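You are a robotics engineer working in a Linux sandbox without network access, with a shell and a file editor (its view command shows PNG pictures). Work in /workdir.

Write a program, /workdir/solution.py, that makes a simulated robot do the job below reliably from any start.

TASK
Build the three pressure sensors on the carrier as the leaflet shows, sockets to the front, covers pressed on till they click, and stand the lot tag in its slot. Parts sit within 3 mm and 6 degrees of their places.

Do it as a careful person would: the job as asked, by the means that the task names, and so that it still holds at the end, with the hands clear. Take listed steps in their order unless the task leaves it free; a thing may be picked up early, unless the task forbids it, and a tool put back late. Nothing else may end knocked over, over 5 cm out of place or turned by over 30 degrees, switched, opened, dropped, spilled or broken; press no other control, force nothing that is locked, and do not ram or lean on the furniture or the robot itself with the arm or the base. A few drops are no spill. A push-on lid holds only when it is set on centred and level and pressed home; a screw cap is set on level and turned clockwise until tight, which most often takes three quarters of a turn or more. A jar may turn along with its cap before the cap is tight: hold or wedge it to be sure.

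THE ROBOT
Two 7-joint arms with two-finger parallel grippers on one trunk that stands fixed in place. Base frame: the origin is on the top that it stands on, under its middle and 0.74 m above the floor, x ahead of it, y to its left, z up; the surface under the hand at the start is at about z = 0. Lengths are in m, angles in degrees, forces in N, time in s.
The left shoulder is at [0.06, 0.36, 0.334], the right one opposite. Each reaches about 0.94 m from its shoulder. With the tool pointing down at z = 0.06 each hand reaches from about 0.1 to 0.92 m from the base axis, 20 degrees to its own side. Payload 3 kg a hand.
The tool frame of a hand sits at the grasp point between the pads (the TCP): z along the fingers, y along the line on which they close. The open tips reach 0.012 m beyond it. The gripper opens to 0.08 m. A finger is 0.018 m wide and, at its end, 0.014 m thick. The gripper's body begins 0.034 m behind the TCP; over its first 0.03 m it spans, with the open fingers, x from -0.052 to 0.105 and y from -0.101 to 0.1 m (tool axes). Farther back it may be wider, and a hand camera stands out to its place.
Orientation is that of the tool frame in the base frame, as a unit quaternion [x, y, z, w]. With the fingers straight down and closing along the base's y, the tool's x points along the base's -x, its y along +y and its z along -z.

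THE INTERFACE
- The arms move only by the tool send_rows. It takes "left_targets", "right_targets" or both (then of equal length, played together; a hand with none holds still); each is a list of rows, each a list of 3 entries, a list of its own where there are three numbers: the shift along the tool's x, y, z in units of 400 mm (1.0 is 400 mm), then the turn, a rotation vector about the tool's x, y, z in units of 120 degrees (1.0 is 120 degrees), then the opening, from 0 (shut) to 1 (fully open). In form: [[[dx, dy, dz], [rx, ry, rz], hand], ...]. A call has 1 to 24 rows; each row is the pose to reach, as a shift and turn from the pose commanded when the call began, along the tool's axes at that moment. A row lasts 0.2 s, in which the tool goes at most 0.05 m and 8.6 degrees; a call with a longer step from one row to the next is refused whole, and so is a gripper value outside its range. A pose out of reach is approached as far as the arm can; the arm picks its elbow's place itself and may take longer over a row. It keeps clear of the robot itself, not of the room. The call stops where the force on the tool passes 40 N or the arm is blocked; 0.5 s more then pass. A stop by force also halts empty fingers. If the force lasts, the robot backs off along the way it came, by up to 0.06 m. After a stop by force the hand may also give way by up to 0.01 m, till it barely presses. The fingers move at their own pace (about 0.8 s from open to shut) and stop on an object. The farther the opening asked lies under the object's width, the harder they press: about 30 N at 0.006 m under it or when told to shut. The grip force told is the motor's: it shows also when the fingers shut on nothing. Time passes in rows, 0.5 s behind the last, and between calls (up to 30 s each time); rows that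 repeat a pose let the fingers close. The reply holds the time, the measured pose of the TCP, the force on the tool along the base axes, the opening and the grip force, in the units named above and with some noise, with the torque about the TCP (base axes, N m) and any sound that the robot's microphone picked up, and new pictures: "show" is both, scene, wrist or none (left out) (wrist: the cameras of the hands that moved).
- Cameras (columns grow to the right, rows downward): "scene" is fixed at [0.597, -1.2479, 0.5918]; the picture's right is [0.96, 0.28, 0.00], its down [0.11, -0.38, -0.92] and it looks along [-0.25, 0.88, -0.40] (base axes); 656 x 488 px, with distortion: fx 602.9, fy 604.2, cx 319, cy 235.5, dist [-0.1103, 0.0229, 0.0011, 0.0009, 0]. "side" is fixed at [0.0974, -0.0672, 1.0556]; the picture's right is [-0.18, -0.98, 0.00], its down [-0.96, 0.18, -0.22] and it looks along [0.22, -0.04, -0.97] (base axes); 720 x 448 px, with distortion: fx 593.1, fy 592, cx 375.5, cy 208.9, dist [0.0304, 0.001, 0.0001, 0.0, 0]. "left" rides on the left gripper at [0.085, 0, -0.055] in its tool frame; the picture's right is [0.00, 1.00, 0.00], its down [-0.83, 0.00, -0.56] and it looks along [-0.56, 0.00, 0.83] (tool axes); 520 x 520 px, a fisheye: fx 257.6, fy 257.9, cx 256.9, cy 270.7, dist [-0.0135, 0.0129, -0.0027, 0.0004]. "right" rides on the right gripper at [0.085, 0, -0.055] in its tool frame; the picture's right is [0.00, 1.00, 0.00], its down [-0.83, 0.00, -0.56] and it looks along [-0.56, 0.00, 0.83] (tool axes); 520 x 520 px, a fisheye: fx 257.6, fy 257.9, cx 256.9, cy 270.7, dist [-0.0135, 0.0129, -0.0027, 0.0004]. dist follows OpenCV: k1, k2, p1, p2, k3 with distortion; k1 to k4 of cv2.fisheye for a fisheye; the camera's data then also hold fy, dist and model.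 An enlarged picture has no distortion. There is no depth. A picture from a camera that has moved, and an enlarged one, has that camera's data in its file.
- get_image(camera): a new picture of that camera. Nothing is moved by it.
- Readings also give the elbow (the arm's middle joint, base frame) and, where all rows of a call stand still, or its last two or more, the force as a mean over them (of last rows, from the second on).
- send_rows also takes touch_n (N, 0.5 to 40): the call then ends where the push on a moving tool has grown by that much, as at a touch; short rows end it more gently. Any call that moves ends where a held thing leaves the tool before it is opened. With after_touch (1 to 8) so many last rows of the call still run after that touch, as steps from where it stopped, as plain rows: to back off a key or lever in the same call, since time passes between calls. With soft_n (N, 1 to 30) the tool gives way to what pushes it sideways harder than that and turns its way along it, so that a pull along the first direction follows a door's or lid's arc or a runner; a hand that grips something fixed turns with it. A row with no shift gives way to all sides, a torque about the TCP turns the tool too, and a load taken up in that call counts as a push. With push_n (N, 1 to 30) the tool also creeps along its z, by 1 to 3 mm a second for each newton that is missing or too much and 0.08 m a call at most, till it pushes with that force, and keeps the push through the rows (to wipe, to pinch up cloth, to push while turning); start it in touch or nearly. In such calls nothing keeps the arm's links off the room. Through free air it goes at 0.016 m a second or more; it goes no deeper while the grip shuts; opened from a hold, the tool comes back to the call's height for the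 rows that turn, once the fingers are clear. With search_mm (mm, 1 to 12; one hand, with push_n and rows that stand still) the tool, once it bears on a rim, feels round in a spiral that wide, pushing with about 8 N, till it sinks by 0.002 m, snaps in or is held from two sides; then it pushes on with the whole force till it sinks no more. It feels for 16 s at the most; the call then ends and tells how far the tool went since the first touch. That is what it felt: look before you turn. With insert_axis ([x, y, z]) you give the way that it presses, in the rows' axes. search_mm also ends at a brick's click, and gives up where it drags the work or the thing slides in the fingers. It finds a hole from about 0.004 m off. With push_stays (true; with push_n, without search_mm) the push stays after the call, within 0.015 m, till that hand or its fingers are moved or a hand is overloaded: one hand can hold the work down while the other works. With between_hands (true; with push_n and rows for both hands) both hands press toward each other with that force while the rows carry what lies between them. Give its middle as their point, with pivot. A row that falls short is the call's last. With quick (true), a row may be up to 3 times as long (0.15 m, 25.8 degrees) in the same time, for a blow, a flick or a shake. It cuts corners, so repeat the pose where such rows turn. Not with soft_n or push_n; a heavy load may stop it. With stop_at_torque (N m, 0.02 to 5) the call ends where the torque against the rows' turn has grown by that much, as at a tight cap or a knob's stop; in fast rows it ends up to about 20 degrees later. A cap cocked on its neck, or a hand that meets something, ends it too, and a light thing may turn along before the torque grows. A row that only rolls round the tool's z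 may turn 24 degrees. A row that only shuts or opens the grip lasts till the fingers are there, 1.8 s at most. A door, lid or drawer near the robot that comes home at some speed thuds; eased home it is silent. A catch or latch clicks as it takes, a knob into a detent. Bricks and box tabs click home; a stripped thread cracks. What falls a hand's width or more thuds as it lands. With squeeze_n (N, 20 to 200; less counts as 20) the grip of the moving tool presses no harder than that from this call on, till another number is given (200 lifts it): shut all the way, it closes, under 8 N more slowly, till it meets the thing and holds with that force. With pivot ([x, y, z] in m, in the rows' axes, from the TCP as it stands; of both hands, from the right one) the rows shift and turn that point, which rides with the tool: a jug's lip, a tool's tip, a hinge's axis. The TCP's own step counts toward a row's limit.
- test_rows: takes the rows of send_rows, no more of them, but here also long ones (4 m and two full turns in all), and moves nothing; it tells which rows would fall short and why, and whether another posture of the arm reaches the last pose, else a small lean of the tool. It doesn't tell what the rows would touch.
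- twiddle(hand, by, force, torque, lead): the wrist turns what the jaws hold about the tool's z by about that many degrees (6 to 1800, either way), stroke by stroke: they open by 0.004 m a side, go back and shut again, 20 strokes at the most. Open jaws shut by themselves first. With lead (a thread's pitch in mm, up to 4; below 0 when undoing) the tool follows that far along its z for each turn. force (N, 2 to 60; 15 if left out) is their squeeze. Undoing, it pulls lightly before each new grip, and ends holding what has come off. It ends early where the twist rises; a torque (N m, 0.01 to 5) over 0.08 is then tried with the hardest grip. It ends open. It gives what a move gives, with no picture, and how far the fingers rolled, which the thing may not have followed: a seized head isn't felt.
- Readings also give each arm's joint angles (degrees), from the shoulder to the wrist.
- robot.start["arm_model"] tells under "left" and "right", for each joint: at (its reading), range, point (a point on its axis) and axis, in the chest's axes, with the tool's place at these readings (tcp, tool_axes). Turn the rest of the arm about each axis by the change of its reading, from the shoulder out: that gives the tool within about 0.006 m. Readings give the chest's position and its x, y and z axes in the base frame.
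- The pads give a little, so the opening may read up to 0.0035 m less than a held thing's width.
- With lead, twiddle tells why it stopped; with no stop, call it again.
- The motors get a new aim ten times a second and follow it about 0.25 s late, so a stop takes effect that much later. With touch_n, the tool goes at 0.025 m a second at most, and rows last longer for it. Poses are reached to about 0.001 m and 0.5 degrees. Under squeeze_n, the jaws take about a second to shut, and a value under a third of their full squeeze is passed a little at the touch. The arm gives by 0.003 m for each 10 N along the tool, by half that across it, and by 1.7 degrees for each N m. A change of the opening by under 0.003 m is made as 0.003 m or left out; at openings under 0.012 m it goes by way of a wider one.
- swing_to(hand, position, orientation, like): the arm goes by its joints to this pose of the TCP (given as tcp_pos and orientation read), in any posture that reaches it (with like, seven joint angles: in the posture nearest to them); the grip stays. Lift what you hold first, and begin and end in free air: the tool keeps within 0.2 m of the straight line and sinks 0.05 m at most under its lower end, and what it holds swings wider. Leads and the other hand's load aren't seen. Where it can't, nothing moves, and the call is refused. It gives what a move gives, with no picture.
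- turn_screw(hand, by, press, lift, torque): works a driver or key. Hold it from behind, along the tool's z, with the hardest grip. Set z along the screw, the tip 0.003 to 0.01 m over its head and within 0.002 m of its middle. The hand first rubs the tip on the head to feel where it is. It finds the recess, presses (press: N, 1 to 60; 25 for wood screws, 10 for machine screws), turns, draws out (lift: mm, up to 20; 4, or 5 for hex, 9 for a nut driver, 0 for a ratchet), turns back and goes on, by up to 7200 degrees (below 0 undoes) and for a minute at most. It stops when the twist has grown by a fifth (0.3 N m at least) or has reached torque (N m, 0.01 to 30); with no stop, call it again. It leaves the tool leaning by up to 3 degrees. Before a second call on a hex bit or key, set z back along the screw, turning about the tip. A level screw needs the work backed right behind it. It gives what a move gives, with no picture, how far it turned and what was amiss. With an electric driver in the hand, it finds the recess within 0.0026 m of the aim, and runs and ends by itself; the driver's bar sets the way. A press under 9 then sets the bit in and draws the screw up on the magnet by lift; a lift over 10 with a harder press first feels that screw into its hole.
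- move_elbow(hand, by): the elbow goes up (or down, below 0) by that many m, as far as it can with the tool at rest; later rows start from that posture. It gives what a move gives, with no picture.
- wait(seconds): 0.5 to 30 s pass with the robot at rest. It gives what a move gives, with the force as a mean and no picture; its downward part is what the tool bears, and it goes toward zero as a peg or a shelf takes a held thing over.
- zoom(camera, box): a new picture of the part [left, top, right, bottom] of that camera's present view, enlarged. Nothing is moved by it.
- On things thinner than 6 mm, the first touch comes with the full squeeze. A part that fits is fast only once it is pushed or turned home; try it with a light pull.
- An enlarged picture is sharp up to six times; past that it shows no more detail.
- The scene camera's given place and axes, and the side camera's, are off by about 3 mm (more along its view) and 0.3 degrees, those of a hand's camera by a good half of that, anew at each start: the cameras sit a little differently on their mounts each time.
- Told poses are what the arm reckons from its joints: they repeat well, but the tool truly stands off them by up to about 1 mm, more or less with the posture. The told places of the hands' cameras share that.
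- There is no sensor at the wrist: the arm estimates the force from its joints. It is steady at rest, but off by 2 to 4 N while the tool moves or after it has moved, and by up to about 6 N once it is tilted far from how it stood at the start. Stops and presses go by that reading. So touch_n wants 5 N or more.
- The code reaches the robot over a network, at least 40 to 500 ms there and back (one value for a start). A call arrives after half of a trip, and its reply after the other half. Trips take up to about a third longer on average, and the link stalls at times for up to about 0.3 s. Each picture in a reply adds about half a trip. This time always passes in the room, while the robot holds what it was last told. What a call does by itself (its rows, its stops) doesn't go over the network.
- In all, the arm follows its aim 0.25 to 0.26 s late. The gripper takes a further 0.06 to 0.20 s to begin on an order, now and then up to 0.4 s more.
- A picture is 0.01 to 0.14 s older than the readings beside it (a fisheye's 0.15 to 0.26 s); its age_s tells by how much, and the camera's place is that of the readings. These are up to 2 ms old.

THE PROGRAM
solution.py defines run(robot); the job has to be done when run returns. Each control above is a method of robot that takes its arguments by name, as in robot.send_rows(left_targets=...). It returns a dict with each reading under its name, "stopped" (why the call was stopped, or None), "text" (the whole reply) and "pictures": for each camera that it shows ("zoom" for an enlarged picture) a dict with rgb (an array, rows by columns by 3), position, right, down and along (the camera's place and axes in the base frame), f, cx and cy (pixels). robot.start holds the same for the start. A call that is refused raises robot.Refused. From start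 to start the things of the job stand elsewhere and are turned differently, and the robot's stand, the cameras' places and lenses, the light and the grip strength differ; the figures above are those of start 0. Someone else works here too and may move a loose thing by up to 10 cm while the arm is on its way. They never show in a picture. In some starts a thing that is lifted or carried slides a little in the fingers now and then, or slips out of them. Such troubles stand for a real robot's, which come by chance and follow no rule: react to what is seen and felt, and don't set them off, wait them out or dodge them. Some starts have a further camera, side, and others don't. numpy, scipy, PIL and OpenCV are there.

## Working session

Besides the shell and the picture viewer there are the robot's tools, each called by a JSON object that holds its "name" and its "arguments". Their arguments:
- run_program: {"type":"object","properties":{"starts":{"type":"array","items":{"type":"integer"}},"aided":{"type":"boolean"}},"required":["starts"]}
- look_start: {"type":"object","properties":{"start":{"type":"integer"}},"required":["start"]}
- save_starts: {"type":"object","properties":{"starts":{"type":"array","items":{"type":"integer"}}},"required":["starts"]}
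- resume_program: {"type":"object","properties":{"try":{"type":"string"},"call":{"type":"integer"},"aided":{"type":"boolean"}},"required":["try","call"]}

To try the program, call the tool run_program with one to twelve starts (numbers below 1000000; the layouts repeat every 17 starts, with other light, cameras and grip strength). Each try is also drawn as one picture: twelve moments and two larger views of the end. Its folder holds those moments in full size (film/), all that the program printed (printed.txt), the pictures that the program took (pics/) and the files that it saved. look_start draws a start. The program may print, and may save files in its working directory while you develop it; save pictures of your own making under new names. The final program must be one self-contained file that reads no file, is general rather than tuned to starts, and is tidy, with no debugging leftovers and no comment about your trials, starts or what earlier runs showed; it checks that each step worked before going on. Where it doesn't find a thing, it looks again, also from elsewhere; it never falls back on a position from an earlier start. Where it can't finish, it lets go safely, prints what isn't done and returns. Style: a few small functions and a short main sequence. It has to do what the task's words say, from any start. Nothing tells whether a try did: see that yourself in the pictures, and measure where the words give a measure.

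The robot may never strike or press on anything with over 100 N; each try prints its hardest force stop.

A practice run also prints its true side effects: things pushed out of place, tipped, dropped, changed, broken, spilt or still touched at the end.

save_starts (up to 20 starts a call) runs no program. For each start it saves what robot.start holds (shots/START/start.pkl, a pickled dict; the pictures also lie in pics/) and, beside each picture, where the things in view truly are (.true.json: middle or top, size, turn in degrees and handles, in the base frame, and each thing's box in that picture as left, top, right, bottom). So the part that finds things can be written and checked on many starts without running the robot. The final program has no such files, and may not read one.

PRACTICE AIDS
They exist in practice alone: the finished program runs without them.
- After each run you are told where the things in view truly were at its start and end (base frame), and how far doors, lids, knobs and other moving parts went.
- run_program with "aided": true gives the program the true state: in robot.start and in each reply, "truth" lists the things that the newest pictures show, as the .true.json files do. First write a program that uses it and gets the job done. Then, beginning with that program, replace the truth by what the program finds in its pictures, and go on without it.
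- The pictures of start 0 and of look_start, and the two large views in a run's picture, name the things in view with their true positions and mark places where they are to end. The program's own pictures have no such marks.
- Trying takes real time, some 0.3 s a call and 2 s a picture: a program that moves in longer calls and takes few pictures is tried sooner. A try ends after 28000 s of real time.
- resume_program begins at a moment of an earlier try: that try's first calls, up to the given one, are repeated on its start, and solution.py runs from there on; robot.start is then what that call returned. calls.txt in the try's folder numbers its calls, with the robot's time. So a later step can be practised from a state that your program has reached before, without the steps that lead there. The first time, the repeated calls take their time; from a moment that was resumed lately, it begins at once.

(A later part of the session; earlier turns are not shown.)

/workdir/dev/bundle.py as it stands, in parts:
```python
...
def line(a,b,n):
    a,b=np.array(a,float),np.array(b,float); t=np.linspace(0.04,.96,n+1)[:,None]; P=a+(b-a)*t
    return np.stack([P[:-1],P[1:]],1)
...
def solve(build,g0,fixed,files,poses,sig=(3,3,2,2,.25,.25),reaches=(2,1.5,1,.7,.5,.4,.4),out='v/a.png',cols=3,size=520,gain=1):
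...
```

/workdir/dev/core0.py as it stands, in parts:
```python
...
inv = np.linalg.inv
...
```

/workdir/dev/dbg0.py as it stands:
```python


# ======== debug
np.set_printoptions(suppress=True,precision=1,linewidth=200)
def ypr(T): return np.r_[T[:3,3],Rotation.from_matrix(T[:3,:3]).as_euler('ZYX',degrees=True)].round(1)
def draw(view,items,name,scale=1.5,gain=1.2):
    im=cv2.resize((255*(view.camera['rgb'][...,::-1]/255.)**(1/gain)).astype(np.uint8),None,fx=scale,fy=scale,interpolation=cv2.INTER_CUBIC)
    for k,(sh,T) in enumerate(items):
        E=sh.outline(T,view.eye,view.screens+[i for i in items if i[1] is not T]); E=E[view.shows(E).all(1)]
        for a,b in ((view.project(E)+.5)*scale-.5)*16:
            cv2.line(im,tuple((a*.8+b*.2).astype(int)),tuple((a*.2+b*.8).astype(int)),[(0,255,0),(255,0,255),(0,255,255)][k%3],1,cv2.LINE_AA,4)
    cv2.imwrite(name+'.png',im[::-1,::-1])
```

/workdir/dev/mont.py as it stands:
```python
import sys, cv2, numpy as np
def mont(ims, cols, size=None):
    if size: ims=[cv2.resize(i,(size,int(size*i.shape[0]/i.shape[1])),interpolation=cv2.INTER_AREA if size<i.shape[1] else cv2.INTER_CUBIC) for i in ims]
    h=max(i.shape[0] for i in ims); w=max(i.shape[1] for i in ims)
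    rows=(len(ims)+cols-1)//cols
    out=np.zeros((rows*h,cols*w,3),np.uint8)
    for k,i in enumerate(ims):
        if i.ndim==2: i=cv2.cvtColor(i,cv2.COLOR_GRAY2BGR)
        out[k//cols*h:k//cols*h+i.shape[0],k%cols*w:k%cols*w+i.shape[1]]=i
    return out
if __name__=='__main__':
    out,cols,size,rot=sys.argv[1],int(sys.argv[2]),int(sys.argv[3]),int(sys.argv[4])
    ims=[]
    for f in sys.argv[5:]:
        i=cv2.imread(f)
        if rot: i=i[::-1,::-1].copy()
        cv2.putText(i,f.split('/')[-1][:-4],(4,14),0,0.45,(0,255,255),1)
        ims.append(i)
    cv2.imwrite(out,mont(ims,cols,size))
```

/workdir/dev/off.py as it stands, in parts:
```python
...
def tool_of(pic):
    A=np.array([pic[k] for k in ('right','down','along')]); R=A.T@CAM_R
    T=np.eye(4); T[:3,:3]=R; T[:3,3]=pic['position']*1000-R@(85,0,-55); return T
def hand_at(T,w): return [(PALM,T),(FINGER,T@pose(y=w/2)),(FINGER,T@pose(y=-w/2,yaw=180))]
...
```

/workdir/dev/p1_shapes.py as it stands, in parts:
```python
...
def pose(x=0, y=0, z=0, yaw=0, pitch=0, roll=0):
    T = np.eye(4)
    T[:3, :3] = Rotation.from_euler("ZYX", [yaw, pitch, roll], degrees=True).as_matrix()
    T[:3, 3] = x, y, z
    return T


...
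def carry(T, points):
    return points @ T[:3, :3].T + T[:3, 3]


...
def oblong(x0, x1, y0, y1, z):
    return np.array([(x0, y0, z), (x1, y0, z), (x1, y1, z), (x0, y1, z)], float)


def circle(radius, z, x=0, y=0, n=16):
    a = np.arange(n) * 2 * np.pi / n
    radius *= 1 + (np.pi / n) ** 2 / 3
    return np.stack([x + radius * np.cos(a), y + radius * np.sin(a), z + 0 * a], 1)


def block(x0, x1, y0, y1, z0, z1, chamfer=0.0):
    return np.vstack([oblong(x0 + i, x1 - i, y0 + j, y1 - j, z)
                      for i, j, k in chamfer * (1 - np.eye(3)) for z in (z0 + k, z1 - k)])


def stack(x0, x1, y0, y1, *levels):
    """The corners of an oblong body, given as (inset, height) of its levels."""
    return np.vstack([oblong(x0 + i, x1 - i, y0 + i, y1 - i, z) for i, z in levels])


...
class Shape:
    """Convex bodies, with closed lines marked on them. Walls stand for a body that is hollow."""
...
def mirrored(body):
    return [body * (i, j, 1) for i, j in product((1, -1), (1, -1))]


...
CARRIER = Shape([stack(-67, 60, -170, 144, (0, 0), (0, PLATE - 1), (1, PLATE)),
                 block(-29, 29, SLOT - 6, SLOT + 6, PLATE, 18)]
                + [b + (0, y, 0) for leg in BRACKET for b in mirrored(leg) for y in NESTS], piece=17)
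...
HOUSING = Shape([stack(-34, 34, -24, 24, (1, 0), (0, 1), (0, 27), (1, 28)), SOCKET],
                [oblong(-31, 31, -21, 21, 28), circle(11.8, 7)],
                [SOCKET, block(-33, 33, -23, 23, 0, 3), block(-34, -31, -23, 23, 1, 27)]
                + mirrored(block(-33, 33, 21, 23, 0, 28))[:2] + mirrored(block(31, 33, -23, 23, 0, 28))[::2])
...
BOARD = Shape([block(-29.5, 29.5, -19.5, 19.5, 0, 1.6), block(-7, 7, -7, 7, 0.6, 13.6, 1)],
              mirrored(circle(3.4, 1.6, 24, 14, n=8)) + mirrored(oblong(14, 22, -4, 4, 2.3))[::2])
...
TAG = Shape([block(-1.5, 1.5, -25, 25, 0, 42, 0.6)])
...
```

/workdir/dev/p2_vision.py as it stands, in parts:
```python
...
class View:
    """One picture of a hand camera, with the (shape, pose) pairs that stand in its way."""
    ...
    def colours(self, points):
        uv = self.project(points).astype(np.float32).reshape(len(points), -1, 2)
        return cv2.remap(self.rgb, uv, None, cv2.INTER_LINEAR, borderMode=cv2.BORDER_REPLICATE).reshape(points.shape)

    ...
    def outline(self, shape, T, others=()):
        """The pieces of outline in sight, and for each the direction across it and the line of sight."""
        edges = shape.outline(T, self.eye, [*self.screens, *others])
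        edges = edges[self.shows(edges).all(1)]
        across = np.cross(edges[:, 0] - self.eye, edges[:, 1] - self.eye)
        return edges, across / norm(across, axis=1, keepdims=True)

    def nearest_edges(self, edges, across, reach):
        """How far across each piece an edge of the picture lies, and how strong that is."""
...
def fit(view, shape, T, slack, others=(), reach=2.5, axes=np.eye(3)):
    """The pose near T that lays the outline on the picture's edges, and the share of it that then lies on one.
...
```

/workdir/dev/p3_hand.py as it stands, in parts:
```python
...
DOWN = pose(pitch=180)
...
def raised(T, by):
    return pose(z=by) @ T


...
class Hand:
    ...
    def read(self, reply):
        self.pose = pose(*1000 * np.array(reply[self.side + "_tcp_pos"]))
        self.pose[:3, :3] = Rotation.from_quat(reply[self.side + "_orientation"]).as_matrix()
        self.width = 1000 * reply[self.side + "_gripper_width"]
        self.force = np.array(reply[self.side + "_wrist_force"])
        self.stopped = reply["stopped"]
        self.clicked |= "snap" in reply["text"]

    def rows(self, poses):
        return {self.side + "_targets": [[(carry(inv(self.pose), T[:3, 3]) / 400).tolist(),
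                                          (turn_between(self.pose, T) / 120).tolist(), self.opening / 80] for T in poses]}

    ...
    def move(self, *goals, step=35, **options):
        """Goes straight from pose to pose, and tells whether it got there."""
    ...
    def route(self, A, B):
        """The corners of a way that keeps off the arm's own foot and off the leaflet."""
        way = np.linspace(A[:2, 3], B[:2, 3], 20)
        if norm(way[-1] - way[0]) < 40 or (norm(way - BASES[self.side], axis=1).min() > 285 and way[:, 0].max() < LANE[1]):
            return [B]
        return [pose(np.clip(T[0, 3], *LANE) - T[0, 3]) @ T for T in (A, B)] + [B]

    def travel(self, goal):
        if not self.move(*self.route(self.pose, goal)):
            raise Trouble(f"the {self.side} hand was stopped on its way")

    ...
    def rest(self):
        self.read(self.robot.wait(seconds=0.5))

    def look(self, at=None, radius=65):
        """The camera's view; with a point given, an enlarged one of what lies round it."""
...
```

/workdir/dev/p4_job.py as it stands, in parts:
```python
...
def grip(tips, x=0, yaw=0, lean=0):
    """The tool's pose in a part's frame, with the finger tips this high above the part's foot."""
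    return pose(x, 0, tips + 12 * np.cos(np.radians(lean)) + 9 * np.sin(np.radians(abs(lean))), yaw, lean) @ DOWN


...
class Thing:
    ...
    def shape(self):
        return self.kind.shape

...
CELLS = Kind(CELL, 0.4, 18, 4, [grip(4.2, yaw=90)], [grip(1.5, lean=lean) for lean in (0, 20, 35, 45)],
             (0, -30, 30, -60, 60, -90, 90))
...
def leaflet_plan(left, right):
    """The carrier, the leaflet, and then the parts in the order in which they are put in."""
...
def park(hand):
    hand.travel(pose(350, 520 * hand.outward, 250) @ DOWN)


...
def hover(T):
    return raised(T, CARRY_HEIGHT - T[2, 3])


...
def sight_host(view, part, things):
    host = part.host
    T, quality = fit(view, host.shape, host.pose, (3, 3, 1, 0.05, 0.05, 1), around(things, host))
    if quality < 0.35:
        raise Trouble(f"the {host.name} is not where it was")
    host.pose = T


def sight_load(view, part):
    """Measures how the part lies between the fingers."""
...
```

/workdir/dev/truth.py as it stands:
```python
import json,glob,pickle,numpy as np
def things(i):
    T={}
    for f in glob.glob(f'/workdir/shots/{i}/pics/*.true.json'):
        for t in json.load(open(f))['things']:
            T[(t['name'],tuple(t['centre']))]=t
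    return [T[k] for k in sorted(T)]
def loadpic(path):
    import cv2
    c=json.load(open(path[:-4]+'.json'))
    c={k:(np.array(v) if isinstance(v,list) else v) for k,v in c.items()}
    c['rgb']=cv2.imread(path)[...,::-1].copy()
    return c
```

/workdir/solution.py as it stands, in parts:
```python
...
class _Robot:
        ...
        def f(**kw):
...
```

View /workdir/v/a.png

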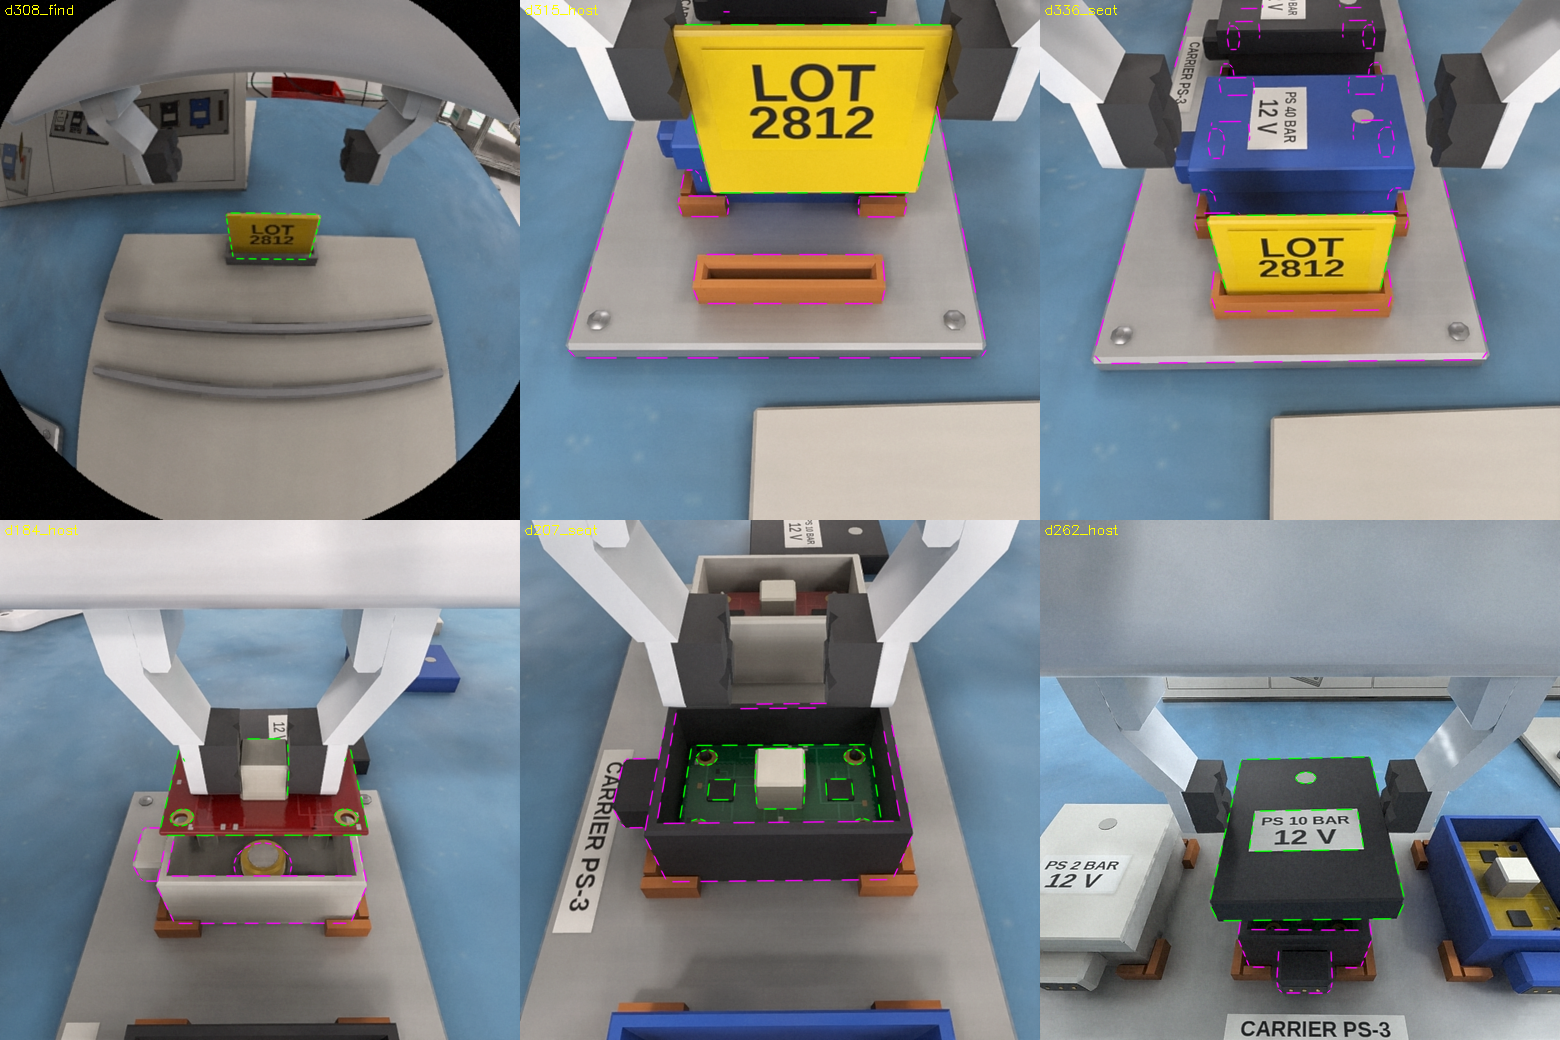

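```bash
cd /workdir/dev; cat > e9.py <<'E'

def run(robot):
    L,R=Hand(robot,'left'),Hand(robot,'right')
    for h in (L,R): h.move(raised(h.pose,max(0,350-h.pose[2,3])))
    park(L); park(R)
    J=lambda h:robot.wait(seconds=.5)[h.side+'_joint angles']
    print(J(R))
    T=pose(329,-406,6)
    print(robot.test_rows(**R.rows(R.route(R.pose,hover(T)@CELLS.grips[0])+[T@CELLS.grips[0]]))['text'][:500])
    for h,x,y,yaw in ((R,285,-254,90),(R,285,-15,90),(L,285,-105,0)):
        top=pose(x,y,120,yaw)@DOWN; h.travel(top); print(J(h))
        def e(T): return (h.pose[:3,3]-T[:3,3])[:2].round(1).tolist()
        for k in range(4):
            off=pose(*np.random.RandomState(k).uniform(-2,2,2)); A=off@top; out=[]
            h.move(A,raised(A,-30)); out.append(e(A)); h.rest(); out.append(e(A))
            if k%2==0: h.move(raised(A,-36),step=1.5,touch_n=8); out.append(e(A)); h.move(raised(A,-46),step=1.5,touch_n=8); out.append(e(A))
            else:
                for d in range(2,12,2): h.move(raised(A,-30-d),step=1.5,touch_n=8); out.append(e(A))
            print(*out); h.move(top)
        if y==-15: park(R)
    park(R); print(J(R)); r=robot.move_elbow(hand='right',by=0.2); print(r['text'][:600]); R.read(r)
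    print(robot.test_rows(**R.rows(R.route(R.pose,hover(T)@CELLS.grips[0])+[T@CELLS.grips[0]]))['text'][:500])
E
cat p1_shapes.py p2_vision.py p3_hand.py p4_job.py dbg0.py e9.py > ../solution.py
cat > t8.py <<'E'
from off import *
p=loadpic('/workdir/runs/011_start0/pics/'+sorted(f for f in __import__('os').listdir('/workdir/runs/011_start0/pics') if f.endswith('zoom.png'))[-7]); T=tool_of(p); v=View(p,T[:3,:3]@(-.1,-.4,.6),hand_at(T,49.4))
C,q=fit(v,CARRIER,pose(285.5,-105),(3,3,.3,.05,.05,1),[(TAG,T@inv(pose(z=38)@pose(pitch=180)))],reach=1.2); print(ypr(C),q)
ims=[]
for z in (18,8):
    g=np.stack(np.meshgrid(np.arange(-35,35,.05),np.arange(-137,-173,-.05)),-1); g=np.dstack([g,np.full(g.shape[:2],z)])
    im=v.colours(carry(C,g))[...,::-1].astype(np.uint8).copy()
    for x in range(-35,36): cv2.line(im,(700+x*20,0),(700+x*20,24 if x%5==0 else 10),(0,255,0))
    for y in range(-137,-173,-1): cv2.line(im,(0,(-137-y)*20),(24 if y%5==0 else 10,(-137-y)*20),(0,255,0))
    ims.append(im)
cv2.imwrite('/workdir/v/a.png',mont(ims,1))
E
python3 t8.py
```

```text
[ 285.62 -105.19    0.06   -0.11    0.01   -0.  ] 0.6928772058885442
```

View /workdir/v/a.png

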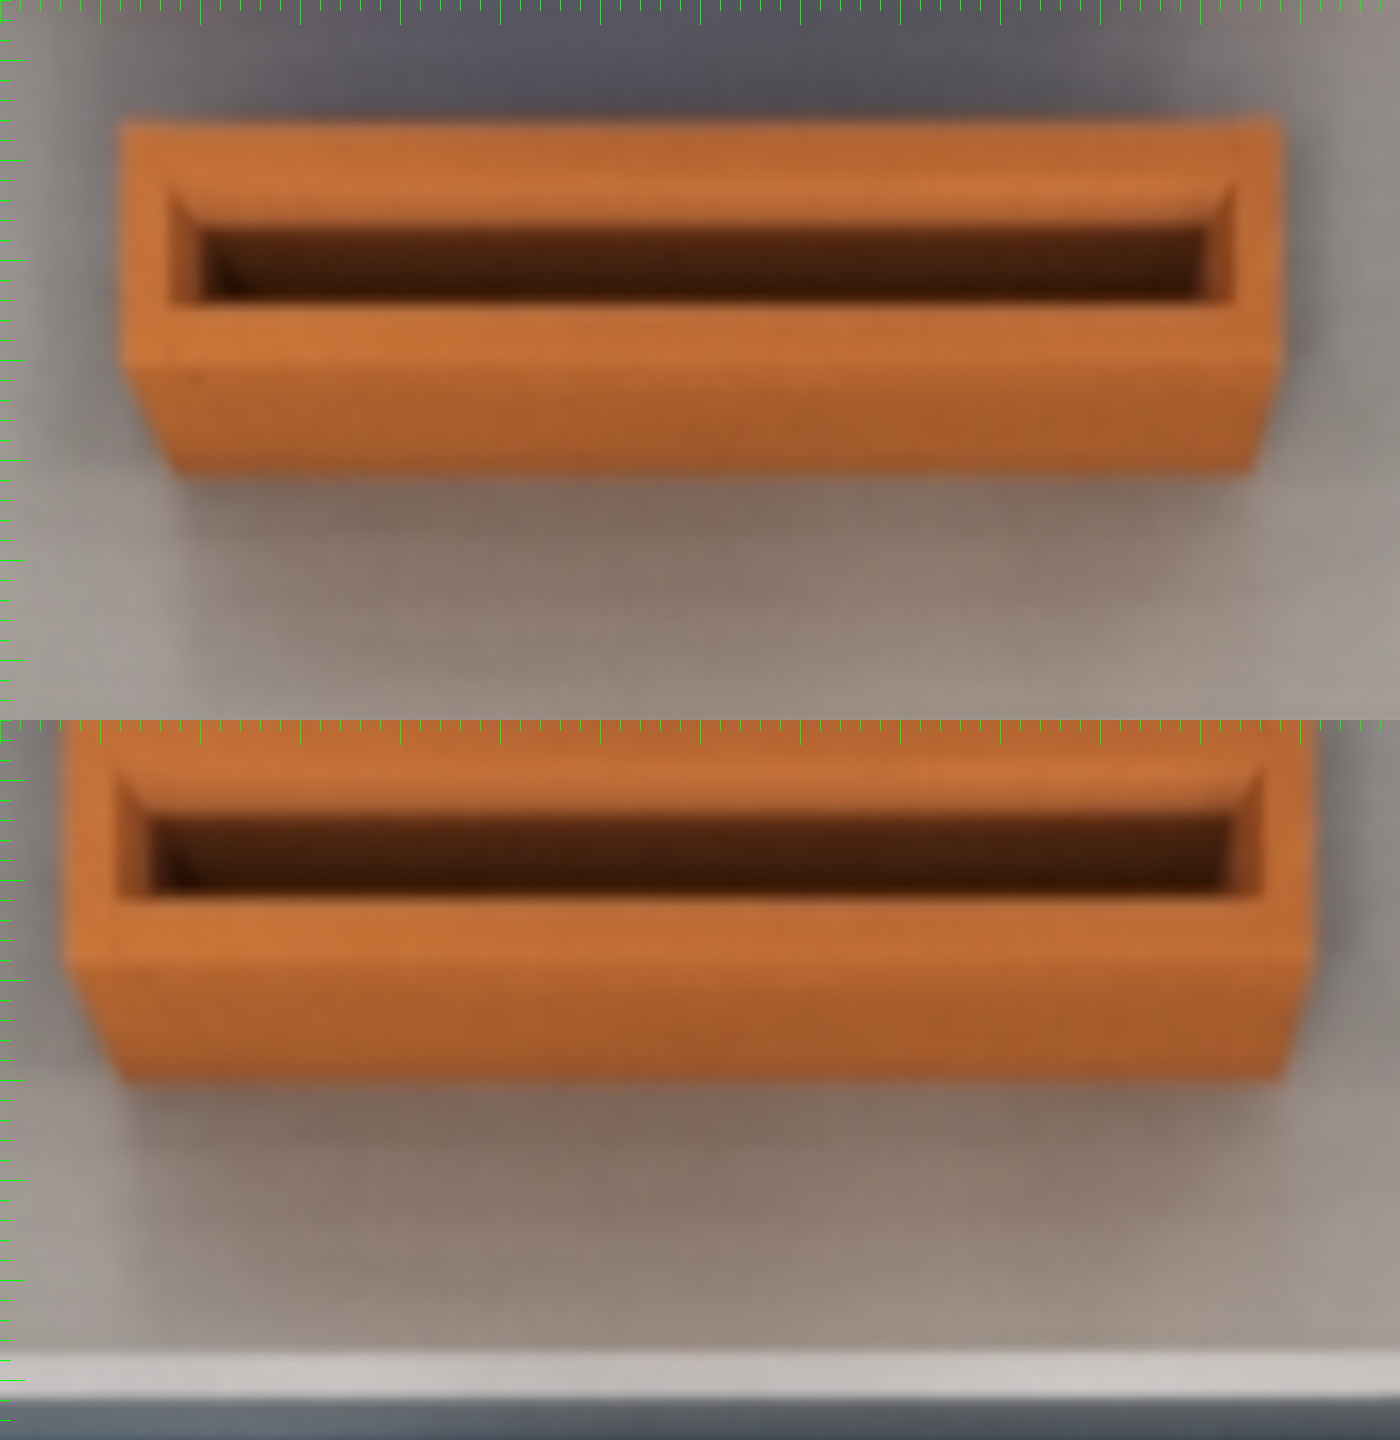

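{"name": "run_program", "arguments": {"starts": [0]}}

```text
start 0: the program crashed; ended at 16 s after 8 calls; force stops 0; side effects: none; picture: runs/012_start0/film.png
truly, at the start (base frame, m): lot tag middle [0.478, -0.402, 0.027], turned -89.0 degrees; white sensor housing middle [0.271, 0.202, 0.014], turned -97.0 degrees; pressure cell middle [0.329, -0.336, 0.01], turned -89.0 degrees; red sensor board middle [0.413, -0.478, 0.02], turned -89.0 degrees; black sensor housing middle [0.161, 0.237, 0.014], turned -118.0 degrees; pressure cell middle [0.33, -0.406, 0.01], turned -89.0 degrees; green sensor board middle [0.409, -0.33, 0.02], turned -89.0 degrees; blue sensor housing middle [0.149, 0.034, 0.014], turned -105.0 degrees; pressure cell middle [0.332, -0.476, 0.01], turned -89.0 degrees; yellow sensor board middle [0.411, -0.404, 0.02], turned -89.0 degrees; white sensor cover middle [0.404, 0.28, 0.005], turned -90.0 degrees; black sensor cover middle [0.306, 0.088, 0.005], turned -89.0 degrees; blue sensor cover middle [0.388, 0.182, 0.005], turned -92.0 degrees; leaflet middle [0.638, -0.168, 0.133], turned -89.0 degrees; sensor parts holder middle [0.388, -0.404, 0.008], turned -89.0 degrees
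truly, at the end (base frame, m): lot tag middle [0.478, -0.402, 0.027], turned -89.0 degrees; white sensor housing middle [0.271, 0.202, 0.014], turned -97.0 degrees; pressure cell middle [0.329, -0.336, 0.01], turned -89.0 degrees; red sensor board middle [0.413, -0.478, 0.02], turned -89.0 degrees; black sensor housing middle [0.161, 0.237, 0.014], turned -118.0 degrees; pressure cell middle [0.33, -0.406, 0.01], turned -89.0 degrees; green sensor board middle [0.409, -0.33, 0.02], turned -89.0 degrees; blue sensor housing middle [0.149, 0.034, 0.014], turned -105.0 degrees; pressure cell middle [0.332, -0.476, 0.01], turned -89.0 degrees; yellow sensor board middle [0.411, -0.404, 0.02], turned -89.0 degrees; white sensor cover middle [0.404, 0.28, 0.005], turned -90.0 degrees; black sensor cover middle [0.306, 0.088, 0.005], turned -89.0 degrees; blue sensor cover middle [0.388, 0.182, 0.005], turned -92.0 degrees; sensor parts holder middle [0.388, -0.404, 0.008], turned -89.0 degrees; leaflet middle [0.638, -0.168, 0.133], turned -89.0 degrees
[-23.2, -33.0, -6.1, 163.5, -4.4, 49.5, -25.5]
every row is in reach
Traceback (most recent call last):
  File "solution.py", line 772, in run
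    top=pose(x,y,120,yaw)@DOWN; h.travel(top); print(J(h))
                                ~~~~~~~~^^^^^
  File "solution.py", line 348, in travel
    raise Trouble(f"the {self.side} hand was stopped on its way")
<run_path>.Trouble: the right hand was stopped on its way
```

```bash
cd /workdir/dev; sed -i 's/top=pose(x,y,120,yaw)@DOWN/top=pose(x,y,85,yaw)@DOWN/' e9.py; cat p1_shapes.py p2_vision.py p3_hand.py p4_job.py dbg0.py e9.py > ../solution.py
```

```text
(no output)
```

{"name": "run_program", "arguments": {"starts": [0]}}

```text
start 0: the program ran to its end; ended at 130 s after 96 calls; force stops 0; side effects: none; picture: runs/013_start0/film.png
truly, at the start (base frame, m): lot tag middle [0.478, -0.402, 0.027], turned -89.0 degrees; white sensor housing middle [0.271, 0.202, 0.014], turned -97.0 degrees; pressure cell middle [0.329, -0.336, 0.01], turned -89.0 degrees; red sensor board middle [0.413, -0.478, 0.02], turned -89.0 degrees; black sensor housing middle [0.161, 0.237, 0.014], turned -118.0 degrees; pressure cell middle [0.33, -0.406, 0.01], turned -89.0 degrees; green sensor board middle [0.409, -0.33, 0.02], turned -89.0 degrees; blue sensor housing middle [0.149, 0.034, 0.014], turned -105.0 degrees; pressure cell middle [0.332, -0.476, 0.01], turned -89.0 degrees; yellow sensor board middle [0.411, -0.404, 0.02], turned -89.0 degrees; white sensor cover middle [0.404, 0.28, 0.005], turned -90.0 degrees; black sensor cover middle [0.306, 0.088, 0.005], turned -89.0 degrees; blue sensor cover middle [0.388, 0.182, 0.005], turned -92.0 degrees; leaflet middle [0.638, -0.168, 0.133], turned -89.0 degrees; sensor parts holder middle [0.388, -0.404, 0.008], turned -89.0 degrees
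truly, at the end (base frame, m): lot tag middle [0.478, -0.402, 0.027], turned -89.0 degrees; white sensor housing middle [0.271, 0.202, 0.014], turned -97.0 degrees; pressure cell middle [0.329, -0.336, 0.01], turned -89.0 degrees; red sensor board middle [0.413, -0.478, 0.02], turned -89.0 degrees; black sensor housing middle [0.161, 0.237, 0.014], turned -118.0 degrees; pressure cell middle [0.33, -0.406, 0.01], turned -89.0 degrees; green sensor board middle [0.409, -0.33, 0.02], turned -89.0 degrees; blue sensor housing middle [0.149, 0.034, 0.014], turned -105.0 degrees; pressure cell middle [0.332, -0.476, 0.01], turned -89.0 degrees; yellow sensor board middle [0.411, -0.404, 0.02], turned -89.0 degrees; white sensor cover middle [0.404, 0.28, 0.005], turned -90.0 degrees; black sensor cover middle [0.306, 0.088, 0.005], turned -89.0 degrees; blue sensor cover middle [0.388, 0.182, 0.005], turned -92.0 degrees; sensor parts holder middle [0.388, -0.404, 0.008], turned -89.0 degrees; leaflet middle [0.638, -0.168, 0.133], turned -89.0 degrees
[-23.2, -33.0, -6.1, 163.4, -4.4, 49.5, -25.5]
every row is in reach
[-34.3, -58.0, 94.2, 173.8, 90.2, 57.4, -117.0]
[0.5, -0.2] [0.3, -0.3] [-0.1, 0.1] [-0.2, -0.1]
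[2.3, 0.4] [2.3, 0.4] [1.0, -0.2] [-0.9, -0.1] [0.2, 0.5] [-0.5, -0.3] [0.1, 0.4]
[2.3, 1.7] [2.2, 1.7] [-0.1, 0.5] [0.1, 0.1]
[1.9, 0.3] [1.7, 0.3] [-0.0, -0.2] [-0.0, -0.0] [0.1, -0.2] [-0.2, -0.2] [-0.1, -0.2]
[-36.6, -48.9, 104.1, 146.9, 74.3, 49.2, -82.2]
[0.6, -0.4] [0.5, -0.4] [0.1, 0.3] [-0.1, -0.5]
[0.3, -0.4] [0.5, -0.5] [0.5, 0.5] [-0.6, 0.3] [0.5, 0.1] [0.0, -0.5] [-0.2, 0.5]
[0.9, -0.4] [0.7, -0.4] [0.4, 0.2] [0.4, -0.0]
[0.3, -0.2] [-0.0, -0.3] [1.2, -0.0] [-0.0, -0.4] [-0.6, 0.8] [-0.3, -0.0] [-0.1, -0.5]
[58.0, 20.8, 5.6, 133.8, -4.5, 25.8, 67.3]
[0.0, -0.1] [-0.4, -0.2] [0.1, -0.3] [0.1, 0.1]
[0.8, -0.2] [0.9, -0.1] [-0.2, 0.0] [-0.2, -0.3] [-0.4, -0.5] [0.6, 0.2] [-0.2, 0.2]
[-0.2, -0.8] [-0.1, -0.8] [0.4, 0.1] [-0.0, 0.3]
[-0.1, -0.1] [-0.1, -0.1] [-0.2, -0.1] [0.2, -0.2] [-0.5, -0.9] [0.4, 0.6] [-0.1, 0.3]
[-77.1, -47.9, 50.6, 160.5, 40.5, 61.8, -60.0]
time: 130.3
left_tcp_pos: [0.2852, -0.1054, 0.0849]
left_orientation: [-0.001, 1.0, 0.002, -0.002]
left_wrist_force: [0.9, 0.2, 0.5]
left_ft_torque: [0.03, 0.04, 0.0]
left_gripper_width: 0.0802
left_grasp_force: 0.1
left_joint angles: [57.5, 20.6, 6.1, 133.5, -4.7, 26.4, 67.6]
left_elbow: [0.153, 0.197, 0.6009]
right_tcp_pos: [0.3501, -0.5195, 0.2504]
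right_orientation: [-0.001, 1.0, 0.0, -0.002]
right_wrist_force: [-0.3, 0.9, 1.3]
right_ft_torque: [-0.04, 0.02, 0.0]
right_gripper_width: 0.0802
right_grasp_force: 0.1
right_joint angles: [-44.9, -34.0, 17.5, 163.0, 12.4, 50.7, -38.3]
right_elbo
every row is in reach
```

```bash
cd /workdir/dev; sed -n '350,353p;148,151p' ../runs/011_start0/calls.txt; cat > e10.py <<'E'

def run(robot):
    r=robot.wait(seconds=.5); r['pictures']={s:robot.get_image(camera=s)['pictures'][s] for s in ('right',)}; robot.start=r
    h=Hand(robot,'right'); h.opening=0; h.camera_error=np.array([-.1,-.4,.6])
    th=leaflet_plan(h,h); th[0].pose=pose(285.4,-105.2,0,-.1)
    if h.width>40: part=th[-1]; h.load=inv(grip(26,lean=15))
    else: part=th[6]; h.load=inv(CELLS.grips[0]); th[3].pose=th[3].goal
    for off in [(0,0),(1,0),(0,1),(-1.2,1.2),(2.5,0),(0,-2.5),(-2,-2)]:
        for how in ('t8','t16','search'):
            if how=='t8':
                v=h.look(raised(part.goal,20)[:3,3]); sight_load(v,part); sight_host(v,part,th[:-1]); 
            goal=part.goal; tool=goal@pose(*off)@inv(h.load)
            h.move(hover(goal@pose(*off))@inv(h.load),raised(tool,part.kind.entry+4)); h.move(raised(tool,-4),step=1.5,touch_n=16 if how=='t16' else 8)
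            a=ypr(inv(goal)@h.pose@h.load)[:3]
            if how=='search' and a[2]>2.5:
                t=robot.wait(seconds=.5)['time']
                r=robot.send_rows(**h.rows([h.pose]*3),push_n=10,search_mm=4,insert_axis=(-h.pose[2,:3]).tolist()); h.read(r)
                print(off,how,a,'->',ypr(inv(goal)@h.pose@h.load)[:3],h.force,round(r['time']-t,1),(r['stopped'] or '')[:130],[l[:160] for l in r['text'].split('\n') if not l.startswith(('left','right','chest','time','stopped'))])
            else: print(off,how,a)
            h.move(raised(h.pose,14)); h.move(hover(goal)@inv(h.load))
            if how=='t8' and a[2]<2.5: break
E
cat p1_shapes.py p2_vision.py p3_hand.py p4_job.py dbg0.py e10.py > ../solution.py
```

```text
148 185.2 s send_rows
149 186.2 s wait
150 186.3 s zoom
151 187.5 s send_rows
350 436.5 s send_rows
351 437.5 s wait
352 437.6 s zoom
353 438.6 s send_rows
```

{"name": "resume_program", "arguments": {"try": "011_start0", "call": 350}}

```text
start 0: the program ran to its end; ended at 522 s after 74 calls; force stops 0; side effects: ps tag is still touched; picture: runs/014_start0/film.png
truly, at the start (base frame, m): lot tag middle [0.478, -0.402, 0.027], turned -89.0 degrees; white sensor housing middle [0.271, 0.202, 0.014], turned -97.0 degrees; pressure cell middle [0.329, -0.336, 0.01], turned -89.0 degrees; red sensor board middle [0.413, -0.478, 0.02], turned -89.0 degrees; black sensor housing middle [0.161, 0.237, 0.014], turned -118.0 degrees; pressure cell middle [0.33, -0.406, 0.01], turned -89.0 degrees; green sensor board middle [0.409, -0.33, 0.02], turned -89.0 degrees; blue sensor housing middle [0.149, 0.034, 0.014], turned -105.0 degrees; pressure cell middle [0.332, -0.476, 0.01], turned -89.0 degrees;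 yellow sensor board middle [0.411, -0.404, 0.02], turned -89.0 degrees; white sensor cover middle [0.404, 0.28, 0.005], turned -90.0 degrees; black sensor cover middle [0.306, 0.088, 0.005], turned -89.0 degrees; blue sensor cover middle [0.388, 0.182, 0.005], turned -92.0 degrees; leaflet middle [0.638, -0.168, 0.133], turned -89.0 degrees; sensor parts holder middle [0.388, -0.404, 0.008], turned -89.0 degrees
truly, at the end (base frame, m): lot tag middle [0.285, -0.254, 0.078], turned -1.0 degrees; white sensor housing middle [0.278, -0.015, 0.022], turned -90.0 degrees; pressure cell middle [0.286, -0.105, 0.016], turned -86.0 degrees; red sensor board middle [0.285, -0.015, 0.028], turned -90.0 degrees; black sensor housing middle [0.278, -0.105, 0.022], turned -90.0 degrees; pressure cell middle [0.286, -0.015, 0.016], turned -49.0 degrees; green sensor board middle [0.286, -0.106, 0.028], turned -90.0 degrees; blue sensor housing middle [0.278, -0.195, 0.022], turned -90.0 degrees; pressure cell middle [0.285, -0.194, 0.016], turned -87.0 degrees; yellow sensor board middle [0.285, -0.195, 0.028], turned -90.0 degrees; white sensor cover middle [0.285, -0.015, 0.034], turned -90.0 degrees; black sensor cover middle [0.285, -0.105, 0.034], turned -90.0 degrees; blue sensor cover middle [0.285, -0.195, 0.034], turned -90.0 degrees; sensor parts holder middle [0.388, -0.404, 0.008], turned -89.0 degrees; leaflet middle [0.638, -0.168, 0.133], turned -89.0 degrees
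(0, 0) t8 [-0.2  0.6  0.2]
(1, 0) t8 [0.1 0.2 0.4]
(0, 1) t8 [-0.2  0.4 -0.3]
(-1.2, 1.2) t8 [-0.9  0.6 -0.3]
(2.5, 0) t8 [ 3.2 -0.7 10. ]
(2.5, 0) t16 [2.8 0.3 9.7]
(2.5, 0) search [ 2.6 -0.   9.8] -> [-0.5  0.2 -0.2] [-0.8  1.  -1.1] 4.4 stopped in row 3 (right hand): it sank and bears again, or is held from two sides; the commanded pose is now the measured one ['the right tool went since the first touch: [0.0, -0.0028, -0.0101]']
(0, -2.5) t8 [ 0.8 -2.1  9.6]
(0, -2.5) t16 [ 0.3 -2.6  9.5]
(0, -2.5) search [ 0.1 -1.8  9.6] -> [ 0.6 -0.3 -0.2] [-0.7  0.8 -0.7] 3.9 stopped in row 3 (right hand): it sank and bears again, or is held from two sides; the commanded pose is now the measured one ['the right tool went since the first touch: [-0.0016, 0.0008, -0.0098]']
(-2, -2) t8 [-2.4 -1.9  9.7]
(-2, -2) t16 [-1.7 -2.5  9.3]
(-2, -2) search [-1.7 -1.3  9.5] -> [-0.1 -0.6 -0.4] [-0.3  1.1 -1.2] 4.1 stopped in row 3 (right hand): it sank and bears again, or is held from two sides; the commanded pose is now the measured one ['the right tool went since the first touch: [-0.001, 0.0018, -0.01]']
```

{"name": "resume_program", "arguments": {"try": "011_start0", "call": 148}}

```text
start 0: the program ran to its end; ended at 261 s after 72 calls; force stops 1, the hardest at 40 N; side effects: ps cell0 is still touched; picture: runs/015_start0/film.png
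truly, at the start (base frame, m): lot tag middle [0.478, -0.402, 0.027], turned -89.0 degrees; white sensor housing middle [0.271, 0.202, 0.014], turned -97.0 degrees; pressure cell middle [0.329, -0.336, 0.01], turned -89.0 degrees; red sensor board middle [0.413, -0.478, 0.02], turned -89.0 degrees; black sensor housing middle [0.161, 0.237, 0.014], turned -118.0 degrees; pressure cell middle [0.33, -0.406, 0.01], turned -89.0 degrees; green sensor board middle [0.409, -0.33, 0.02], turned -89.0 degrees; blue sensor housing middle [0.149, 0.034, 0.014], turned -105.0 degrees; pressure cell middle [0.332, -0.476, 0.01], turned -89.0 degrees; yellow sensor board middle [0.411, -0.404, 0.02], turned -89.0 degrees; white sensor cover middle [0.404, 0.28, 0.005], turned -90.0 degrees; black sensor cover middle [0.306, 0.088, 0.005], turned -89.0 degrees; blue sensor cover middle [0.388, 0.182, 0.005], turned -92.0 degrees; leaflet middle [0.638, -0.168, 0.133], turned -89.0 degrees; sensor parts holder middle [0.388, -0.404, 0.008], turned -89.0 degrees
truly, at the end (base frame, m): lot tag middle [0.478, -0.402, 0.027], turned -89.0 degrees; white sensor housing middle [0.278, -0.015, 0.022], turned -90.0 degrees; pressure cell middle [0.285, -0.105, 0.062], turned -82.0 degrees; red sensor board middle [0.413, -0.478, 0.02], turned -89.0 degrees; black sensor housing middle [0.278, -0.105, 0.022], turned -90.0 degrees; pressure cell middle [0.285, -0.015, 0.016], turned -49.0 degrees; green sensor board middle [0.409, -0.33, 0.02], turned -89.0 degrees; blue sensor housing middle [0.278, -0.195, 0.022], turned -90.0 degrees; pressure cell middle [0.332, -0.476, 0.01], turned -89.0 degrees; yellow sensor board middle [0.411, -0.404, 0.02], turned -89.0 degrees; white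 sensor cover middle [0.404, 0.28, 0.005], turned -90.0 degrees; black sensor cover middle [0.306, 0.088, 0.005], turned -89.0 degrees; blue sensor cover middle [0.388, 0.182, 0.005], turned -92.0 degrees; sensor parts holder middle [0.388, -0.404, 0.008], turned -89.0 degrees; leaflet middle [0.638, -0.168, 0.133], turned -89.0 degrees
(0, 0) t8 [-0.6 -0.   0.7]
(1, 0) t8 [0.9 0.3 1.8]
(0, 1) t8 [-0.2  0.9  0.5]
(-1.2, 1.2) t8 [-1.2  0.8  0.3]
(2.5, 0) t8 [2.4 0.  3.3]
(2.5, 0) t16 [1.6 0.1 0.5]
(2.5, 0) search [ 1.4 -0.2  0.2]
(0, -2.5) t8 [ 0.3 -2.1  6.3]
(0, -2.5) t16 [ 1.3 -2.2  6.4]
(0, -2.5) search [ 0.2 -2.   6.4] -> [-0.4 -0.2  0.7] [0.7 0.4 3. ] 3.6 stopped in row 3 (right hand): it sank and bears again, or is held from two sides; the commanded pose is now the measured one ['the right tool went since the first touch: [-0.0008, 0.0016, -0.0056]']
(-2, -2) t8 [-2.2 -2.3  6.1]
(-2, -2) t16 [-1.9 -1.6  6.2]
(-2, -2) search [-1.9 -2.2  6.2] -> [-0.3 -0.2  0.3] [ 0.7 -0.4  2.6] 3.8 stopped in row 3 (right hand): it sank and bears again, or is held from two sides; the commanded pose is now the measured one ['the right tool went since the first touch: [0.0015, 0.0017, -0.0055]', 'stops so far: 1, the hardest at 40 N']
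```

```bash
cd /workdir/dev; cat > t9.py <<'E'
from off import *
import os
from scipy.optimize import least_squares
d='/workdir/runs/011_start0/pics/'; fs=sorted(f for f in os.listdir(d) if f.endswith('.png') and not f.startswith('000'))
calls=[l.split() for l in open(d+'../calls.txt')]
print([ (f) for f in fs][28:42])
def V(f,w):
    p=loadpic(d+f); T=tool_of(p); return View(p,T[:3,:3]@(-.1,-.4,.6),hand_at(T,w)),T
data=[]
for f in fs:
    p=loadpic(d+f); T=tool_of(p); n=int(f[:3])
    if 'zoom' not in f or abs(T[1,1])>.1 or not 195<n<260: continue
    y=[-15,-105,-195][np.argmin(abs(np.array([-15,-105,-195])-T[1,3]))]
    held=p['f']<330
    v,T=V(f,13.3 if held else 20)
    H,q=fit(v,HOUSING,pose(285.3,y-.3,8),(2,2,.5,.05,.05,1))
    P=T@inv(pose(z=16.8,yaw=90)@pose(pitch=180)) if held else H@pose(z=13)
    P,q=fit(v,BOARD,P,(3,3,.01,.01,.01,2),[(HOUSING,H)]); print(f,held,ypr(P),q); data.append((v,P,H))
def mk(p): return Shape([block(-p[0],p[0],-p[1],p[1],0,p[9]), block(-p[2],p[2],-p[2],p[2],0.6,p[3],1)],mirrored(circle(p[4],p[9],p[5],p[6],n=8))+mirrored(oblong(p[7]-4,p[7]+4,-4,4,p[8]))[::2])
p=np.array([29.5,19.5,7,13.6,3.4,24,14,18,2.3,1.6])
for it in range(4):
    A,b=[],[]; S=mk(p); D=[(mk(p+1e-4*e).edges-S.edges).mean(1)/1e-4 for e in np.eye(len(p))]
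    for k,(v,P,H) in enumerate(data):
        P,q=fit(v,S,P,(3,3,.01,.01,.01,2),[(HOUSING,H)],reach=1); data[k]=(v,P,H)
        E,ac=v.outline(S,P,[(HOUSING,H)]); off,st=v.nearest_edges(E,ac,.7)
        idx=[np.argmin(norm(carry(P,S.edges.mean(1))-e.mean(0),axis=1)) for e in E]
        J=np.array([((Dk[idx]@P[:3,:3].T)*ac).sum(1) for Dk in D]).T; X=np.zeros((len(E),2*len(data))); X[:,2*k:2*k+2]=ac[:,:2]
        w=np.sqrt(st/(st+.15)/(off**2+.3**2)); A.append(np.hstack([J,X])*w[:,None]); b.append(off*w)
    A,b=np.vstack(A),np.hstack(b); N=A.T@A+np.eye(A.shape[1])*10; s=np.linalg.solve(N,A.T@b); p=p+s[:len(p)]; print(p,np.sqrt(np.diag(np.linalg.inv(N)))[:len(p)])
for S in (BOARD,mk(p)):
    for v,P,H in data:
        Q,q=fit(v,S,P,(3,3,3,3,3,3),[(HOUSING,H)]); print(ypr(inv(P)@Q),round(q,2))
E
python3 t9.py
```

```text
['204_right.png', '212_zoom.png', '219_zoom.png', '223_right.png', '231_zoom.png', '237_zoom.png', '242_right.png', '249_zoom.png', '256_zoom.png', '261_left.png', '269_zoom.png', '275_zoom.png', '289_left.png', '297_zoom.png']
200_zoom.png False [ 285.43 -197.65   21.12   -0.33   -0.01   -0.  ] 0.23741945811023016
212_zoom.png False [285.67 -17.57  21.02  -0.17  -0.    -0.01] 0.26438011798893685
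219_zoom.png False [285.2  -15.68  20.99   0.01  -0.01   0.  ] 0.6759986803016853
231_zoom.png False [ 285.36 -106.98   21.09    2.23   -0.01   -0.01] 0.3927960399365905
237_zoom.png False [ 285.62 -106.4    20.97   -0.45   -0.01    0.  ] 0.5908570412896987
249_zoom.png False [ 285.69 -197.76   20.65    0.25   -0.     -0.01] 0.33027219536696506
256_zoom.png False [ 285.9  -196.16   21.2    -0.29   -0.01   -0.  ] 0.6235320540275853
[29.4  19.51  7.01 13.75  3.37 23.9  14.11 18.03  2.25  1.46] [0.09 0.14 0.06 0.2  0.06 0.09 0.1  0.1  0.19 0.15]
[29.39 19.56  7.02 13.82  3.36 23.83 14.19 18.05  2.21  1.34] [0.08 0.14 0.06 0.18 0.06 0.08 0.1  0.1  0.19 0.15]
[29.39 19.61  7.01 13.85  3.35 23.82 14.25 18.06  2.17  1.25] [0.08 0.13 0.06 0.18 0.06 0.08 0.1  0.1  0.19 0.14]
[29.41 19.63  7.01 13.85  3.35 23.82 14.3  18.06  2.17  1.18] [0.08 0.14 0.06 0.18 0.06 0.08 0.1  0.1  0.19 0.15]
[-0.09  0.56 -1.39 -0.44  1.45  4.02] 0.35
[-1.14 -1.75 -0.19 -0.28  0.37  0.65] 0.27
[ 0.    0.6  -0.53  0.13  0.12 -1.13] 0.83
[ 0.17 -1.42 -0.64  2.26 -2.69  0.75] 0.38
[-0.02  0.86 -0.77  0.   -0.14 -1.35] 0.86
[-0.4  -1.12 -1.87 -0.76  2.03 -3.36] 0.36
[-0.01  0.5  -0.58 -0.17 -0.11 -0.46] 0.69
[-0.1   0.38 -1.17  0.01  1.17  3.78] 0.32
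[-1.62 -1.08 -1.21 -0.23  2.13  0.69] 0.34
[ 0.   -0.03  0.11  0.05  0.11 -0.29] 0.88
[ 0.17 -1.6  -0.32  2.11 -2.78  1.04] 0.35
[-0.    0.14 -0.05 -0.   -0.04 -0.49] 0.85
[-0.05  0.79 -4.13 -1.76  0.57 -1.95] 0.38
[-0.    0.01  0.02  0.02 -0.07  0.11] 0.82
```

```bash
cd /workdir/dev; sed -i "s/not 195<n<260/not 205<n<260/; s/held=p\['f'\]<330/held=n in (212,231,249)/; s/^print(\[ (f).*//; s/for it in range(4)/for it in range(6)/; s/p=p+s\[:len(p)\]; print(p,.*/p=p+s[:len(p)]\nprint(p)/" t9.py; python3 t9.py | tail -13
```

```text
[29.25 19.28  6.96 13.8   3.28 23.58 13.73 18.04  2.37  1.61]
[-0.01  0.94 -0.43 -0.24 -0.42  0.93] 0.78
[-0.    0.6  -0.53  0.1   0.13 -1.13] 0.83
[ 0.14  2.02 -1.55 -0.35 -0.4   1.  ] 0.8
[-0.01  0.73 -0.77  0.04 -0.13 -1.35] 0.86
[-0.67 -1.25  1.03  0.99  1.05 -1.49] 0.6
[-0.    0.45 -0.57 -0.19 -0.11 -0.47] 0.69
[-0.01 -0.21  0.23 -0.27 -0.41  0.19] 0.82
[ 0.01 -0.5   0.38  0.06  0.04  0.72] 0.77
[ 0.15  0.84 -0.83 -0.38 -0.39  0.26] 0.85
[ 0.02 -0.15  0.28  0.07 -0.06 -0.97] 0.85
[ 0.18  1.31 -1.06 -0.45 -1.38  0.78] 0.67
[ 0.   -0.28  0.26 -0.11 -0.1   0.24] 0.73
```

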